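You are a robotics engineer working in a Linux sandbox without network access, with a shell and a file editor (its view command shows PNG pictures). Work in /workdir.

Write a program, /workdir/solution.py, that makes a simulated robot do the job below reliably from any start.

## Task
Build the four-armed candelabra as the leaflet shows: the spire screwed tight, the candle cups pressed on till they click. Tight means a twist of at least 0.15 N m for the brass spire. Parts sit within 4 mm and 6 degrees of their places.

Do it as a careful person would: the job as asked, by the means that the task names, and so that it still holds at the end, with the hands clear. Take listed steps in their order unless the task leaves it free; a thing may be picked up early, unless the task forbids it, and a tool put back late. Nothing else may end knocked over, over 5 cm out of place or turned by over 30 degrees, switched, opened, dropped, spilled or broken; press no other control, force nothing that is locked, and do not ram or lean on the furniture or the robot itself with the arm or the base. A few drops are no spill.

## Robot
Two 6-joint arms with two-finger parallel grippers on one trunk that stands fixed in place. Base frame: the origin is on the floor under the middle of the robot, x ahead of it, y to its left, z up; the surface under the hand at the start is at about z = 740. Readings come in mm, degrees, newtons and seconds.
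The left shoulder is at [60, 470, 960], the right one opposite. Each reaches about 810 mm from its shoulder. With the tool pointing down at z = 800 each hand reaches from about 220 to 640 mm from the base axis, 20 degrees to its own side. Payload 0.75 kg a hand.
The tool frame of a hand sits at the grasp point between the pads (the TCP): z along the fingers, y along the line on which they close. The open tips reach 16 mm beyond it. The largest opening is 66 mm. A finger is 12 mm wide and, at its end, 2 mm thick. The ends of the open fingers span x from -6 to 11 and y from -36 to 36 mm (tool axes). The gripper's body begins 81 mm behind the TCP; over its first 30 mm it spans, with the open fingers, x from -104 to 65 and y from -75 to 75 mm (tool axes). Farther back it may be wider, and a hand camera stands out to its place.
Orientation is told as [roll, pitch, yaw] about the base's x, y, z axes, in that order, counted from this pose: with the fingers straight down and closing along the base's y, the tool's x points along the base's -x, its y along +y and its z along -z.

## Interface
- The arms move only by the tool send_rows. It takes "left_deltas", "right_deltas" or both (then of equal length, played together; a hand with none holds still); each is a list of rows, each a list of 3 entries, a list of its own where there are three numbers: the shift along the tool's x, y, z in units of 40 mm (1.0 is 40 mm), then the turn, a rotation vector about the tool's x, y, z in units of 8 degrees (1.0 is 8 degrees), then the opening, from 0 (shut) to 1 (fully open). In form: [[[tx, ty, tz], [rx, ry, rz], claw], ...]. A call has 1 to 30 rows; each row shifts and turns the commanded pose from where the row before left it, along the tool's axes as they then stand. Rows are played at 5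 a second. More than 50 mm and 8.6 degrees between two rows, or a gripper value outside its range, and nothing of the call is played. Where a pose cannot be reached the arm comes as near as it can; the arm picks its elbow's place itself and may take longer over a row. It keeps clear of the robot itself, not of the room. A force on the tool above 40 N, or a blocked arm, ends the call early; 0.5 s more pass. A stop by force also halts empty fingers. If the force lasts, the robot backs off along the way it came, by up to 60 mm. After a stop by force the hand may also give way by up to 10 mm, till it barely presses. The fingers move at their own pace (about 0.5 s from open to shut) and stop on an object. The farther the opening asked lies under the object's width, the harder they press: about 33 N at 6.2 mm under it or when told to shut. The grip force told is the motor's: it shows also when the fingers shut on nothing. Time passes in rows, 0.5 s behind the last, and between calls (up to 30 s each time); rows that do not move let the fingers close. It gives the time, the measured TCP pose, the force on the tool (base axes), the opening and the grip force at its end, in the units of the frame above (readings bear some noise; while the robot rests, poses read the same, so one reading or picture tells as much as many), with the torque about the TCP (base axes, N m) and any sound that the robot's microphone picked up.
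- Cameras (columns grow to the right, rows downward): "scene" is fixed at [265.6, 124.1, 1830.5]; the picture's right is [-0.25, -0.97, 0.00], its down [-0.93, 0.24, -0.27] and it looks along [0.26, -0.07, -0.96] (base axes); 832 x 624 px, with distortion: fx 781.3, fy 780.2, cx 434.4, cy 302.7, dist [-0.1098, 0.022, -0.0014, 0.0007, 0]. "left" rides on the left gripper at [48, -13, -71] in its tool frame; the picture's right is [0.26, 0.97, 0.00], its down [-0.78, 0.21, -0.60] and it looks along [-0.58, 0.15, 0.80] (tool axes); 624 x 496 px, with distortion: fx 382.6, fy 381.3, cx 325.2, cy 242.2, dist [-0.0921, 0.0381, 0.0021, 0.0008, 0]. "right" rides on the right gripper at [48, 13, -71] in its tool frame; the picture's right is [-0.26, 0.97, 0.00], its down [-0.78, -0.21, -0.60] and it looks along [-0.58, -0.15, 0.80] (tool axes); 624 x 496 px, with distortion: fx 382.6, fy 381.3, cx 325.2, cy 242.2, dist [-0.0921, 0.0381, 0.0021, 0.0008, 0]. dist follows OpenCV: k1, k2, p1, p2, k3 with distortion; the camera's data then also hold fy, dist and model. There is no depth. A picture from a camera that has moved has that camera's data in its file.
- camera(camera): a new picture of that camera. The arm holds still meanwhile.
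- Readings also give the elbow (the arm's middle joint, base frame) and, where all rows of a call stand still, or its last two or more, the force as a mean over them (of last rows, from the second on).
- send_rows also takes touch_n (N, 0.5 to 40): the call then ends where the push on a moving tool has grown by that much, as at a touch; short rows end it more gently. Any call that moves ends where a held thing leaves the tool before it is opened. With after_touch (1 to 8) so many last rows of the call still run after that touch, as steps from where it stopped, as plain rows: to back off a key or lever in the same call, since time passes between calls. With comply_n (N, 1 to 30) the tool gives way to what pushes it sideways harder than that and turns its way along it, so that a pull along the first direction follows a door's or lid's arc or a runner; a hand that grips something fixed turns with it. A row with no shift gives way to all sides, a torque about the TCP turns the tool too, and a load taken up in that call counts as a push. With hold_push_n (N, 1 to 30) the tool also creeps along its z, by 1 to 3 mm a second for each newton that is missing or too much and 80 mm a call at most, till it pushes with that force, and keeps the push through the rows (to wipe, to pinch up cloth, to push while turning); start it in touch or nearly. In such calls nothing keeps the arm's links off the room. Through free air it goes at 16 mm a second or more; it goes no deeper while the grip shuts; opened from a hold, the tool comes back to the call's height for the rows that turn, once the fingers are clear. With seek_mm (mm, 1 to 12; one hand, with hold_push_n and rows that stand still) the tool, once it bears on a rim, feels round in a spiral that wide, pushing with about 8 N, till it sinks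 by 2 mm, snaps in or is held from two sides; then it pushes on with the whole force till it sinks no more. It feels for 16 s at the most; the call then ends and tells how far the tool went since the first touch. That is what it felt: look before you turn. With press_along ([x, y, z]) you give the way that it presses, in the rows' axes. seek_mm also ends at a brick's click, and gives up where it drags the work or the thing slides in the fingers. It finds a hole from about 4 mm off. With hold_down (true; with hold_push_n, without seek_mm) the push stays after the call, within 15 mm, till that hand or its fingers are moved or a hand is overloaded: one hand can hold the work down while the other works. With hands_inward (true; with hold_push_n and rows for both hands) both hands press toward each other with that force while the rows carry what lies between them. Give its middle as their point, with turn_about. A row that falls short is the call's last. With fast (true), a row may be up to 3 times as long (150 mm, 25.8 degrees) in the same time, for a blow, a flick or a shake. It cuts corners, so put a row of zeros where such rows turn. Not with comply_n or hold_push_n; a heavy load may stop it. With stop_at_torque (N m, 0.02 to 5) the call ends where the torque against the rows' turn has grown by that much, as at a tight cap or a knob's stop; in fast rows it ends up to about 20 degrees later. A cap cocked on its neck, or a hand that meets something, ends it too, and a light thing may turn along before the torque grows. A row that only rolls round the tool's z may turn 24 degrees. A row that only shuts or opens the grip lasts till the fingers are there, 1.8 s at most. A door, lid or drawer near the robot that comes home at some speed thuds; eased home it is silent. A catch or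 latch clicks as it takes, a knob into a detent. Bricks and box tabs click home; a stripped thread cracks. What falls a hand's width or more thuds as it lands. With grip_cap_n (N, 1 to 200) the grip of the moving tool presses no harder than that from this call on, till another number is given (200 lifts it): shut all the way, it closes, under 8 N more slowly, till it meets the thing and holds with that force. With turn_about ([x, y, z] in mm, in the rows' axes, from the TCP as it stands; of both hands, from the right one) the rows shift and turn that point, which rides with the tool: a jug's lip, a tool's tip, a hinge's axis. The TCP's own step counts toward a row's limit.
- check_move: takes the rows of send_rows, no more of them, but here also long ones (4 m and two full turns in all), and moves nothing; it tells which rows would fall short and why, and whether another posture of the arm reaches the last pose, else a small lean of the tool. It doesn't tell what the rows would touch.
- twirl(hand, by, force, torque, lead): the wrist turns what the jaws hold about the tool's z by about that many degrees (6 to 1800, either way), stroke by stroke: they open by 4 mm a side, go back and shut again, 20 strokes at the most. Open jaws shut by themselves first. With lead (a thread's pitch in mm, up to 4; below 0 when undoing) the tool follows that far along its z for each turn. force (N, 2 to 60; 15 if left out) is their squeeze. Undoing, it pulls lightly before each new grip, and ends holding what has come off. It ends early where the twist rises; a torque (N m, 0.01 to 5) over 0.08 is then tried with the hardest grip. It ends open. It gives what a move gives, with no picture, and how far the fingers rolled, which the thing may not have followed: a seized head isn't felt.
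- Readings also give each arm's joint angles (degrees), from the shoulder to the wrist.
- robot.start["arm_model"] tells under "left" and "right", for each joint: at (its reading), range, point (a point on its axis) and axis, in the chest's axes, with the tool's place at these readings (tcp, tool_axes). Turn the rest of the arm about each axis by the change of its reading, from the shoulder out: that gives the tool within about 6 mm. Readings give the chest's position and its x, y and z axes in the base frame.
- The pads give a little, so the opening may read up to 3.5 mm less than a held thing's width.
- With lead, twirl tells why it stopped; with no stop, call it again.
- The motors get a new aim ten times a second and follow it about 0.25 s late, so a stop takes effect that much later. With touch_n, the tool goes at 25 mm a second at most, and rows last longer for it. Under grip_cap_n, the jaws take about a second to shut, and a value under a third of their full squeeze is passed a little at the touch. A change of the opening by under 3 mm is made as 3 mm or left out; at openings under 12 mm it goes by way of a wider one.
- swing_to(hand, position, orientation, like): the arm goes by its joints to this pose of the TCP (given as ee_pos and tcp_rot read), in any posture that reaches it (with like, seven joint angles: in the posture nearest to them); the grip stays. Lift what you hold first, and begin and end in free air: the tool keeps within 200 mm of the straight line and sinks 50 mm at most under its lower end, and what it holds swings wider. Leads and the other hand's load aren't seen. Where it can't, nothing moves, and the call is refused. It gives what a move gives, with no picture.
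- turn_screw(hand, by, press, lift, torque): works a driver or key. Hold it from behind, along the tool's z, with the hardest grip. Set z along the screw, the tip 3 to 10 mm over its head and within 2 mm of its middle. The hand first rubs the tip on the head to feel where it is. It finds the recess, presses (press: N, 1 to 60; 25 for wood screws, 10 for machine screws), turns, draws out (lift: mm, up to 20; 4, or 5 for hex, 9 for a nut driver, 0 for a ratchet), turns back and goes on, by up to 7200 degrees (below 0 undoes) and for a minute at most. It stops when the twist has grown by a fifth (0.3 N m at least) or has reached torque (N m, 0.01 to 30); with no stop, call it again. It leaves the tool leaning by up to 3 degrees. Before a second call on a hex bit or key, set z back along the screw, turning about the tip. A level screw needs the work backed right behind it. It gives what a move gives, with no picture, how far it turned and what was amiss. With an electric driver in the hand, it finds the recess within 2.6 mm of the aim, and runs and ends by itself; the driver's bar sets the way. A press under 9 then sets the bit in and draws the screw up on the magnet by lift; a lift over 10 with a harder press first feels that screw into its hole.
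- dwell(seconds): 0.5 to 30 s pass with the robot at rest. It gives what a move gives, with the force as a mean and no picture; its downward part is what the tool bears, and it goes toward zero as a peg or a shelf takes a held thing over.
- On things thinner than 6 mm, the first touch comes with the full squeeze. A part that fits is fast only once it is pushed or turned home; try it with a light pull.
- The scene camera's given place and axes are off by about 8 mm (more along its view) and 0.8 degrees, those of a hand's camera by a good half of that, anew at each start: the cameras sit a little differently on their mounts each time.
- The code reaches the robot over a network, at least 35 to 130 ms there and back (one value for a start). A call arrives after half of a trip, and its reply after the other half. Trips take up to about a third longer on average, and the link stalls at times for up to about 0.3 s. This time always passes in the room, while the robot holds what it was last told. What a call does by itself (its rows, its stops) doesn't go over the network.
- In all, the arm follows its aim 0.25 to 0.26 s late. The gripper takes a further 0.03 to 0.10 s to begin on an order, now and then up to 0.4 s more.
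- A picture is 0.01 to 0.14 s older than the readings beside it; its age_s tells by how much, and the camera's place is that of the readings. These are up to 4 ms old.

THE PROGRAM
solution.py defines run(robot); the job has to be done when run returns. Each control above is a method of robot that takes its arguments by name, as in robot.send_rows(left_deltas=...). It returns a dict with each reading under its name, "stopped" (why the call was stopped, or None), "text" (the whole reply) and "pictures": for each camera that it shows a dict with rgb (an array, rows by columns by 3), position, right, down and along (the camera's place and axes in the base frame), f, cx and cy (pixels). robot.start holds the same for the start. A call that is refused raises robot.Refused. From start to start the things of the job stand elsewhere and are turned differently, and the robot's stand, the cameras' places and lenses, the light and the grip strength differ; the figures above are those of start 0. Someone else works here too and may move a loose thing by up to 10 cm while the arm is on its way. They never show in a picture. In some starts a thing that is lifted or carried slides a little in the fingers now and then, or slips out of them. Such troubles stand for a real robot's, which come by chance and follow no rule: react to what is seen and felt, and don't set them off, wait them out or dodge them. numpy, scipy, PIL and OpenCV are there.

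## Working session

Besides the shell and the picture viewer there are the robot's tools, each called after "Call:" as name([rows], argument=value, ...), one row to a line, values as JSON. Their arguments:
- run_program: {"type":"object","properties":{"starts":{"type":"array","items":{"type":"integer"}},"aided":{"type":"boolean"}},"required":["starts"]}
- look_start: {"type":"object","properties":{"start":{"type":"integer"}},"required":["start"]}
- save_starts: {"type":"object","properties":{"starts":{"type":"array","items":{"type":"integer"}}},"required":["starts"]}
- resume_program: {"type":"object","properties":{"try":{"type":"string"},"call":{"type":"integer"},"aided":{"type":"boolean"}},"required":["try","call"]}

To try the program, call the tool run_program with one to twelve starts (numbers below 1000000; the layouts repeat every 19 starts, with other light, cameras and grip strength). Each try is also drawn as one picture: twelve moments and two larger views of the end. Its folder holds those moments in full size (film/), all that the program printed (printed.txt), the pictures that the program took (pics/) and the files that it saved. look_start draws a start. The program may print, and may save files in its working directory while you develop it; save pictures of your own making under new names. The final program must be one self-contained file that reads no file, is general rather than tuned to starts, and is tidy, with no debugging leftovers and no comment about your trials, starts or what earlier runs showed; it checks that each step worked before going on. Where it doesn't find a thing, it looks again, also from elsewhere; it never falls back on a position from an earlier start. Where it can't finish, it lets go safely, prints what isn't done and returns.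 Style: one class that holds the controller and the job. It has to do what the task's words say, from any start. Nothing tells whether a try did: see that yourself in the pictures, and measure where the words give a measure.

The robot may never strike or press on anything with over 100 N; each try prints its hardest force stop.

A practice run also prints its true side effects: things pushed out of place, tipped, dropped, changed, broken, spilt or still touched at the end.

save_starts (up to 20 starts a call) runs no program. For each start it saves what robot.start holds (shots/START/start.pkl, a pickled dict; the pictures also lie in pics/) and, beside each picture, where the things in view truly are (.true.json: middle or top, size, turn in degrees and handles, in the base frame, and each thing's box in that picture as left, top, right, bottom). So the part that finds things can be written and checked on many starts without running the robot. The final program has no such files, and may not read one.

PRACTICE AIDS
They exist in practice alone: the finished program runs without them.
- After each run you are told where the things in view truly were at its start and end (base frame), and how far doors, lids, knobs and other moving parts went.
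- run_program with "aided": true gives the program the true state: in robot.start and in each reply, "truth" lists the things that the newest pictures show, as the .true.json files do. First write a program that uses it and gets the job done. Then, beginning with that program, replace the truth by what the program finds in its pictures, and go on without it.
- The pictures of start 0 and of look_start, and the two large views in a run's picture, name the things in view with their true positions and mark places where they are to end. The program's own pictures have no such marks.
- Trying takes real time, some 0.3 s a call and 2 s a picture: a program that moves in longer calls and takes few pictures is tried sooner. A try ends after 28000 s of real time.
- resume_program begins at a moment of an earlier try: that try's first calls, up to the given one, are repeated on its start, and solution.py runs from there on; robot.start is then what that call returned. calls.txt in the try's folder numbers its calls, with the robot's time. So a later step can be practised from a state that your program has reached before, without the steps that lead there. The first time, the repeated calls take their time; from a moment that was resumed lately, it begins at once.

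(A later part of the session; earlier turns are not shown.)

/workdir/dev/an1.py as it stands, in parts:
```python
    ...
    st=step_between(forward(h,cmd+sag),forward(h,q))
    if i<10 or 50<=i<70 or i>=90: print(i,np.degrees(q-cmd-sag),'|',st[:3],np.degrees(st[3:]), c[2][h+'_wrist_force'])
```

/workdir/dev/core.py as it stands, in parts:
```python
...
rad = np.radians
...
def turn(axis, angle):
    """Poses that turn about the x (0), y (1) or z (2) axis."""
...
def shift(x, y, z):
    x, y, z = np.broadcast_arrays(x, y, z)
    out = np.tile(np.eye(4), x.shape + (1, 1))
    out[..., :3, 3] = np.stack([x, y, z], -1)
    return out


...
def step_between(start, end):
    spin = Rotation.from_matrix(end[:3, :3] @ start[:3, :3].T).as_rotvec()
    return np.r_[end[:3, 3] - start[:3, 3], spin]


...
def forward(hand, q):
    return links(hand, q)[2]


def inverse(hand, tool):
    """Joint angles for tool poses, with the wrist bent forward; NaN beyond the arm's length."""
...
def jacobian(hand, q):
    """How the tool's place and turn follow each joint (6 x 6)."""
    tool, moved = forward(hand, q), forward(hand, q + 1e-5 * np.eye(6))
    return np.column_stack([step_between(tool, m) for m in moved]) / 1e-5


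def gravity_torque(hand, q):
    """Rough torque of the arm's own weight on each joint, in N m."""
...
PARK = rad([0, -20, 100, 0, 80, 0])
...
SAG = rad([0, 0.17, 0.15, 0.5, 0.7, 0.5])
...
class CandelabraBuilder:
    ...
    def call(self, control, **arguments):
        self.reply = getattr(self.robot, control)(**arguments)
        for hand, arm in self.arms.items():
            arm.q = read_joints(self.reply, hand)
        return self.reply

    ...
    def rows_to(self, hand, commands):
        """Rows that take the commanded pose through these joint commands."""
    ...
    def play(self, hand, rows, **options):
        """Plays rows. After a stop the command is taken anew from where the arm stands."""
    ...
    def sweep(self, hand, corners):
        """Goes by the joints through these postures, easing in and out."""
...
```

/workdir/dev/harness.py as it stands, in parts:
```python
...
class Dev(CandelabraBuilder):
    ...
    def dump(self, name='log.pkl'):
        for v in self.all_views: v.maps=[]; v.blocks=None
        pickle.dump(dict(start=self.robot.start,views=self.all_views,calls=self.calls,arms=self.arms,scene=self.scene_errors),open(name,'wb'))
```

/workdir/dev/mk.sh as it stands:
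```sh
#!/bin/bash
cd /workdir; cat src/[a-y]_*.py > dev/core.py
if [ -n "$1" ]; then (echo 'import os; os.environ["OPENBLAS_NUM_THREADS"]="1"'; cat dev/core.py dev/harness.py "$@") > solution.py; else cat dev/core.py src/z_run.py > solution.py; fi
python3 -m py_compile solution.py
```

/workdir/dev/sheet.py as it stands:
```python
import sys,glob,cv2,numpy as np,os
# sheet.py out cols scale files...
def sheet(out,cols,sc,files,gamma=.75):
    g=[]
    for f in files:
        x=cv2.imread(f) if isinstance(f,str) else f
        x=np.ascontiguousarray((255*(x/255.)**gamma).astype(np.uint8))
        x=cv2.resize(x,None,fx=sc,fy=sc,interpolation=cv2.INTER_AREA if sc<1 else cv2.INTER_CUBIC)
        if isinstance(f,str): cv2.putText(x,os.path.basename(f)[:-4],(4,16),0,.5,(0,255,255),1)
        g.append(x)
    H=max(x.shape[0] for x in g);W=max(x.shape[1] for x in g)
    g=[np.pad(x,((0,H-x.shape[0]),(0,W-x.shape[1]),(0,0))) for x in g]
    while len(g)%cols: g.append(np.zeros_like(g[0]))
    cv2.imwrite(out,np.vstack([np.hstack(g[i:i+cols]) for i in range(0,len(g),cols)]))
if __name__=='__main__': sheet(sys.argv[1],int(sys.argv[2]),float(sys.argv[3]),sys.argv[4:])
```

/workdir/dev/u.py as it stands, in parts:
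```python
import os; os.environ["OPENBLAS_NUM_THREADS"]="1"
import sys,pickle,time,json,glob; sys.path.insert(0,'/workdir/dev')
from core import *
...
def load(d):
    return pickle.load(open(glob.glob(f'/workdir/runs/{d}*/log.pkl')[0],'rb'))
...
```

```bash
cd /workdir && cat > /tmp/t.py <<'EOF'
import sys; sys.path.insert(0,'/workdir/dev')
from u import *
L=load('013_start8'); C=L['calls']; h='right'
q=np.array([c[3][h][0] for c in C]); u=np.array([c[3][h][1] for c in C]); t=np.array([c[2]['time_s'] for c in C])
e=np.degrees(u+SAG*gravity_torque(h,q)-q)*100; dq=np.degrees(np.diff(q,axis=0,prepend=q[:1]))*100; du=np.degrees(np.diff(u,axis=0,prepend=u[:1]))*100
for i in list(range(3,58)):
    F=np.r_[C[i][2][h+'_wrist_force'],C[i][2][h+'_ft_torque']]; J=jacobian(h,q[i]); J[:3]/=1000; tau=J.T@F
    print(f'{i:3d} {C[i][0][:2]} {t[i]-t[i-1]:.1f} |'+'|'.join(f'{np.clip(du[i,j],-999,999):4.0f} {np.clip(dq[i,j],-999,999):4.0f} {e[i,j]:3.0f}'.replace('   0 ','   . ') for j in range(6)),(tau*100).round().astype(int))
EOF
python3 /tmp/t.py
```

```text
  3 se 1.2 | -79  -19 -51|-460 -289 -102| 999  999  76|  -6  -15  -3|-930 -835 -39| -91  -22 -71 [  16  -40 -370    7 -277    7]
  4 dw 1.1 |   .   -0 -51|   .   -6 -96|   .   10  65|   .   -0  -3|   .   -6 -32|   .   -0 -71 [  27  -38 -360   15 -267   11]
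  5 se 0.8 | -14   -5 -59| -21  -20 -98|  19   17  68|  20   -1  18| -40  -26 -47|   .  -22 -49 [  60  -59 -367   22 -264   11]
  6 dw 1.1 |   .   -2 -57|   .   -7 -91|   .    8  60|   .    1  17|   .  -12 -34|   .   -6 -42 [  49   34 -316   20 -262    8]
  7 se 0.8 |  -8  -13 -52| 172   29  52|-143  -30 -52|  10   18   9|   .  -13 -21|  75   29   4 [ 42 114 386  10 271 -10]
  8 dw 1.1 |   .   -0 -52|   .    3  49|   .   -8 -44|   .   -2  11|   .    2 -23|   .    5  -2 [ 51 126 356  12 242 -12]
  9 se 0.9 |  69    3  13|-168  -47 -72| 135   96  -5| -21  -20  10|  46  -33  56|   .   16 -17 [  53   -9 -311   21 -248    4]
 10 dw 1.1 |   .   -1  14|   .   -1 -71|   .   -3  -1|   .    .  10|   .   24  32|   .   -1 -17 [ -28   83 -172    1 -172    8]
 11 se 0.8 |   4    1  17| 150    3  76|-120  -21 -100|  11    4  17|  48   29  51| -70  -49 -37 [  2 150 396  11 251  12]
 12 dw 1.1 |   .    1  16|   .    3  74|   .   -6 -94|   .    .  17|   .    2  49|   .    . -38 [-37 122 357  -4 233   9]
 13 se 0.8 |   4   -2  22|  25   57  42| -48 -108 -34|   9   28  -3|-103  -13 -41|  74   -2  39 [-35 123 391 -21 275  -8]
 14 dw 1.1 |   .    .  21|   .   10  32|   .  -29  -5|   .   -0  -3|   .    . -41|   .    .  39 [-29 106 369 -18 255  -9]
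 15 se 0.8 |   5    4  22|-149   -2 -115|  96   11  80|  -8    1 -12|  98   41  15|  35   45  28 [ -18  -31 -343  -13 -271   -9]
 16 dw 1.2 |   .   -1  23|   .   -7 -107|   .   20  59|   .   -1 -11|   .    2  13|   .    5  24 [ -44   -9 -345  -19 -279  -10]
 17 dw 3.6 |   .    2  21|   .   -9 -99|   .   11  48|   .    . -11|   .   -1  14|   .    1  23 [ -41  -13 -299  -20 -242   -9]
 18 se 1.2 |-243 -188 -34|-397 -382 -119|-223 -155 -20|  52   37   3| 519  527   6|-261 -210 -28 [ 62 270 196  21  37   6]
 19 se 1.2 | 244  175  35| 511  336  60| 303  220  62| -73  -49 -20|-611 -577 -28| 251  197  26 [ -21 -141 -136  -10  -44   -8]
 20 dw 1.1 |   .    .  34|   .    4  56|   .    4  58|   .   -2 -19|   .   -2 -26|   .    1  25 [ -31 -177 -130  -12  -27   -6]
 21 se 1.2 |  11    3  43|   9    2  63|  -5   10  43|  -5   -6 -17|   .  -27   2|   8   12  21 [ -18 -162 -155   -7  -47   -8]
 22 se 1.2 |  10   18  35|  -0    5  58|  -2    8  34|  -3   -2 -18|  10   -1  13|   3   14  10 [ -45 -182 -119  -17  -11   -8]
 23 se 1.2 |  -9    2  24|   .    3  55| -21    .  12|   4   -1 -13|  25    2  36| -17    1  -8 [  -2 -122 -152   -2  -65   -4]
 24 se 1.3 | -11    2  11|   .    .  55| -26    6 -20|   4  -18  10|  29   12  53| -18    5 -31 [ 16 -59  21  19  37  13]
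 25 se 1.2 |  -8   -1   4|  10    2  63| -51    . -71|   9   30 -12|  39   52  39| -16  -32 -16 [ 71  91 313  23 208   3]
 26 se 1.2 | -15   -1 -10|  35   50  49|-103 -134 -40|   2    3 -13|  49   91  -2| -14  -21 -10 [ 25 163 394   9 249   5]
 27 dw 3.6 |   .   -3  -7|   .    3  46|   .  -13 -28|   .    6 -19|   .    1  -3|   .   -3  -7 [ 35  88 316  12 219   6]
 28 se 1.2 |-136 -104 -38| 243  204  88|-999 -999 -135|  43   18   6| 835  751  81|-115 -109 -13 [  2 164 394   6 275   4]
 29 se 1.2 | 170  111  21|-461 -265 -112| 999  999  57| -62  -68  12|-957 -860 -16| 167  142  11 [ -40  -52 -385  -19 -286  -10]
 30 dw 1.2 |   .    1  20|   .  -10 -102|   .   13  44|   .    .  12|   .  -10  -6|   .    .  11 [  16  -39 -309   -1 -227   -7]
 31 se 3.6 | -35  -10  -5| 122   37 -17| -62   -6 -13|  20   29   4|  10   27 -24| -26  -21   5 [  8 126 178   6  97  -2]
 32 se 3.6 |  -5    . -10|  -4   22 -42| -36  -79  30|   3    .   6|   3  -27   7|   2   19 -11 [ -29  -77 -197   -8 -120   -2]
 33 se 3.6 |  -5   -1 -15| -46  -55 -33|  78   84  25|   3   10  -1| -11    .  -4| -11    2 -25 [-28  96 130 -12  59   0]
 34 se 3.6 |  -5  -16  -5|  16    6 -23| -16  -26  35|  -3  -16  12|   2  -10   8| -14  -23 -16 [  59  -84 -230   22 -144   -2]
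 35 se 3.6 |  13   -4  13|   3  -17  -3|  23   56   1|   4   29 -13|  -3  -12  17|  11  -28  24 [-25  38  78  -5  54   2]
 36 se 3.7 |  14   30  -3|  27   29  -4| -46  -13 -32| -16  -32   3|  22   31   8|  28   51   1 [-12 110 226   1 135   0]
 37 dw 3.6 |   .   -2  -2|   .    1  -5|   .  -14 -18|   .   -1   4|   .    2   7|   .   -5   6 [-10 104 200   2 121  -2]
 38 se 1.2 | 143  107  34| 155  101  50|-963 -875 -106| -25  -15  -5| 823  780  50| 127  123  11 [ -9 189 356  -8 223 -11]
 39 se 1.2 |-192 -118 -40|-263 -107 -108| 999  858  55|  39   38  -5|-848 -783 -16|-157 -119 -27 [  57  -10 -329   16 -257    5]
 40 dw 1.1 |   .   -2 -38|   .   -8 -101|   .   10  46|   .   -0  -4|   .   -8  -8|   .   -1 -26 [   7   12 -243    2 -197    7]
 41 se 2.4 |  38   -3   3| 112  -51  62| -61  -30  15|  -6   10 -21|  12  -33  37|  13  -28  15 [ -3 -45  21  -5  30   1]
 42 se 2.5 |   .    3   1|  37   48  51|  64   54  25| -14  -13 -21| -21   -9  25|   9   19   5 [ -26 -108  -19   -8   22    7]
 43 se 2.4 |  -1   -2   1|  11    1  62| -31  -36  31|  -5    3 -29|  35   30  31|  -4  -40  42 [  -5 -225 -206   -3  -65   -6]
 44 se 2.4 |   1   -1   3|   8   -7  76|   9   69 -29|  -8  -10 -27|   2  -43  76|  25   31  35 [  -3 -164 -182    2  -70   -4]
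 45 se 2.4 |   2    .   5|  20   40  57| -70 -137  38|  -1   -4 -23|  56  101  30|   4    1  39 [  12 -202 -182    0  -57   -9]
 46 se 2.4 |   2    3   4| -21  -29  65|  68   89  16|   2  -16  -6| -44  -47  33|   5   49  -5 [ -12 -164 -118   -8  -28   -8]
 47 dw 3.7 |   .    1   3|   .    5  60|   .    6  11|   .    .  -6|   .    4  29|   .    .  -6 [  25 -126  -73    9   -9   -7]
 48 se 1.2 | -77  -20 -53| 122  139  46|-999 -999 -45|  34   -3  31| 852  891 -10|-106  -44 -69 [ 84 151 405  32 289  11]
 49 se 1.2 | 106   40  13|-286 -109 -133| 999  959 122|  21   48   4|-893 -842 -61|   .  -49 -19 [ -80  -62 -369  -28 -272    8]
 50 dw 1.1 |   .    3   9|   .  -11 -122|   .   30  93|   .    1   4|   .  -13 -48|   .    2 -21 [ -51  -44 -368  -14 -274    9]
 51 se 1.2 | -34   -2 -23| 108   -6  -8| -59   31   3| -31  -18 -10|  13  -49  14|  67    8  39 [ -7 -10 -41  -2 -22  -5]
 52 se 1.2 | -28   -1 -49| -12   -0 -20|   9    1  11|   5   -0  -4|   5    .  18| -11   -1  28 [-14   0 -42  -6 -34  -2]
 53 se 1.3 | -26  -32 -44| -11    1 -32|   8   -2  21|   5   -1   2|   5   49 -26| -10   14   4 [ 38  69  53   8  20 -10]
 54 se 1.2 |  10   -2 -32|  11   -1 -20| -34   -0 -12|  -5   -8   5|  10  -10  -6|  15    1  17 [-14  83 151  -4  89  -6]
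 55 se 1.2 |  14    2 -20|   7   -0 -13| -24  -22 -14|  -4   -9   9|   8   26 -24|  18   17  19 [ 40 153 306  13 177  -6]
 56 se 1.2 |  14    1  -7|   8    2  -7|  -4  -40  21|  -2   -8  16| -14   19 -56|  14   21  12 [-20 115 336  -4 220  -8]
 57 dw 3.6 |   .   -0  -7|   .   -1  -6|   .   -8  30|   .   27 -12|   .   -5 -51|   .   -1  13 [ 26  -7 112   5 100   0]
```

```bash
cd /workdir && cat > dev/exp5.py <<'EOF'
Dev.setup=lambda self: None
def run(robot):
    b=Dev(robot); h='right'; arm=b.arms[h]
    Ts=[shift(325,10,990)@turn(2,rad(60))@turn(1,np.pi-rad(20))]
    Z=[[0,0,0],[0,0,0],1]
    def R(*d): return [[x/40 for x in d],[0,0,0],1]
    def show(l,q0): print(l,(np.degrees(arm.q-q0)*100).round().astype(int),step_between(forward(h,q0),forward(h,arm.q))[:3].round(1))
    try:
        b.sweep('left',[PARK]); b.sweep('right',[PARK])
        for T in Ts:
            b.sweep(h,[inverse(h,T)]); b.call('dwell',seconds=1); b.play(h,b.rows_to(h,[arm.q-SAG*gravity_torque(h,arm.q)])); b.call('dwell',seconds=3); q0=arm.q
            for i in range(6): b.play(h,[Z]*5); show('zero',q0)
            for i in range(8): b.play(h,[R(10,10,-20)]+[Z]*2+[R(-10,-10,20)]+[Z]*3); show('back',q0)
            for i in range(6): b.call('dwell',seconds=.5); show('dwell',q0)
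            for i in range(8): b.play(h,[R(.1,0,0),R(-.1,0,0)]*4); show('tiny',q0)
            for i in range(8): b.play(h,[R(1,1,-2)]*10+[R(-1,-1,2)]*10+[Z]*3); show('slow',q0)
    finally: b.dump()
EOF
dev/mk.sh dev/exp5.py
```

```text
(no output)
```

Call:
run_program(starts=[8], aided=true)

```text
start 8: the program ran to its end; ended at 106 s after 42 calls; force stops 0; side effects: none; picture: runs/014_start8/film.png
truly, at the start (base frame, mm): candelabra foot middle [408.0, -19.0, 845.0], turned -49.0 degrees; baluster stem middle [658.0, 351.0, 773.0], turned -27.0 degrees; four-way hub middle [562.0, 349.0, 772.0], turned 97.0 degrees; copper knop middle [641.0, 32.0, 769.0], turned -146.0 degrees; scroll arm middle [471.0, 404.0, 748.0], turned -50.0 degrees; drip pan middle [448.0, -192.0, 765.0], turned -89.0 degrees; scroll arm middle [473.0, 273.0, 794.0], turned -179.0 degrees; drip pan middle [449.0, -282.0, 765.0], turned -89.0 degrees; scroll arm middle [355.0, 276.0, 748.0], turned 52.0 degrees; drip pan middle [533.0, -191.0, 765.0], turned -89.0 degrees; scroll arm middle [439.0, 236.0, 760.0], turned -58.0 degrees; drip pan middle [534.0, -281.0, 765.0], turned -89.0 degrees; brass spire middle [575.0, 28.0, 762.0], turned 20.0 degrees; candle cup middle [590.0, -206.0, 764.0], turned -80.0 degrees; candle cup middle [559.0, -112.0, 765.0], turned -84.0 degrees; candle cup middle [447.0, -384.0, 753.0], turned -65.0 degrees
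truly, at the end (base frame, mm): candelabra foot middle [408.0, -19.0, 845.0], turned -49.0 degrees; baluster stem middle [658.0, 351.0, 773.0], turned -27.0 degrees; four-way hub middle [562.0, 349.0, 772.0], turned 97.0 degrees; copper knop middle [641.0, 32.0, 769.0], turned -146.0 degrees; scroll arm middle [471.0, 404.0, 748.0], turned -50.0 degrees; drip pan middle [448.0, -192.0, 765.0], turned -89.0 degrees; scroll arm middle [473.0, 273.0, 794.0], turned -179.0 degrees; drip pan middle [449.0, -282.0, 765.0], turned -89.0 degrees; scroll arm middle [355.0, 276.0, 748.0], turned 52.0 degrees; drip pan middle [533.0, -191.0, 765.0], turned -89.0 degrees; scroll arm middle [439.0, 236.0, 760.0], turned -58.0 degrees; drip pan middle [534.0, -281.0, 765.0], turned -89.0 degrees; brass spire middle [575.0, 28.0, 762.0], turned 20.0 degrees; candle cup middle [590.0, -206.0, 764.0], turned -80.0 degrees; candle cup middle [559.0, -112.0, 765.0], turned -84.0 degrees; candle cup middle [447.0, -384.0, 753.0], turned -65.0 degrees
zero [0 0 0 0 0 0] [0. 0. 0.]
zero [ 2  0 -1 -1  0  1] [-0.1  0.1 -0. ]
zero [ 2 -1  3 -1 -5  1] [-0.1  0.1 -0. ]
zero [ 3 -2  3 -1 -5  2] [-0.2  0.1 -0. ]
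zero [ 3 -1  2 -1 -5  2] [-0.2  0.2 -0. ]
zero [ 3 -1  2 -1 -5  2] [-0.2  0.2 -0. ]
back [ 30 -92 117 -11  -4  32] [-4.5 -3.   1.4]
back [ 38 -73  87 -17   7  42] [-4.6 -1.9  1.4]
back [ 26 -84  84 -11  21  29] [-3.9 -2.8  2.4]
back [ 14 -88  89  -2  17  12] [-3.2 -3.3  2.5]
back [ 19 -74  79  -8  15  21] [-3.2 -2.7  1.8]
back [ 25 -74  80 -11  15  29] [-3.7 -2.5  1.8]
back [ 27 -84  97 -10   5  30] [-4.  -2.7  1.8]
back [ 34 -83 107 -13  -3  39] [-4.6 -2.5  1.1]
dwell [ 33 -82 103 -13  -5  39] [-4.4 -2.4  1.3]
dwell [ 31 -80  98 -11  -5  32] [-4.2 -2.2  1.4]
dwell [ 31 -79  96 -11  -6  32] [-4.1 -2.2  1.5]
dwell [ 30 -76  93 -10  -8  31] [-4.  -2.   1.4]
dwell [ 29 -73  87 -10  -6  31] [-3.8 -1.9  1.5]
dwell [ 28 -74  87 -10  -9  31] [-3.7 -1.9  1.6]
tiny [ 25 -56  57 -11  -4  29] [-2.9 -1.1  1.7]
tiny [ 24 -49  44 -11   4  29] [-2.7 -0.9  1.8]
tiny [ 23 -46  35 -12   6  28] [-2.4 -0.7  2.1]
tiny [ 22 -45  33 -12  10  28] [-2.4 -0.7  2.1]
tiny [ 21 -42  24 -10  12  26] [-2.2 -0.5  2.3]
tiny [ 19 -39  16  -8  14  25] [-2.  -0.4  2.5]
tiny [ 19 -37  15  -9  13  25] [-1.9 -0.3  2.5]
tiny [ 19 -37  13  -9   2  25] [-1.7  0.1  2.7]
slow [ 34 -39  23 -11  34  33] [-3.6 -0.5  1.9]
slow [ 38 -42  47 -10  16  35] [-4.2 -0.6  0.8]
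slow [ 37 -47  31 -10  32  34] [-4.  -0.6  2.2]
slow [ 50 -56  59 -17  16  42] [-5.2 -0.7  1.4]
slow [ 38 -39  29 -10  28  30] [-4.  -0.3  1.5]
slow [ 40 -45  49 -11  16  32] [-4.3 -0.6  1. ]
slow [ 36 -48  39 -10  28  34] [-4.  -0.9  1.8]
slow [ 42 -33   6 -13  30  38] [-3.8  0.5  2.4]
```

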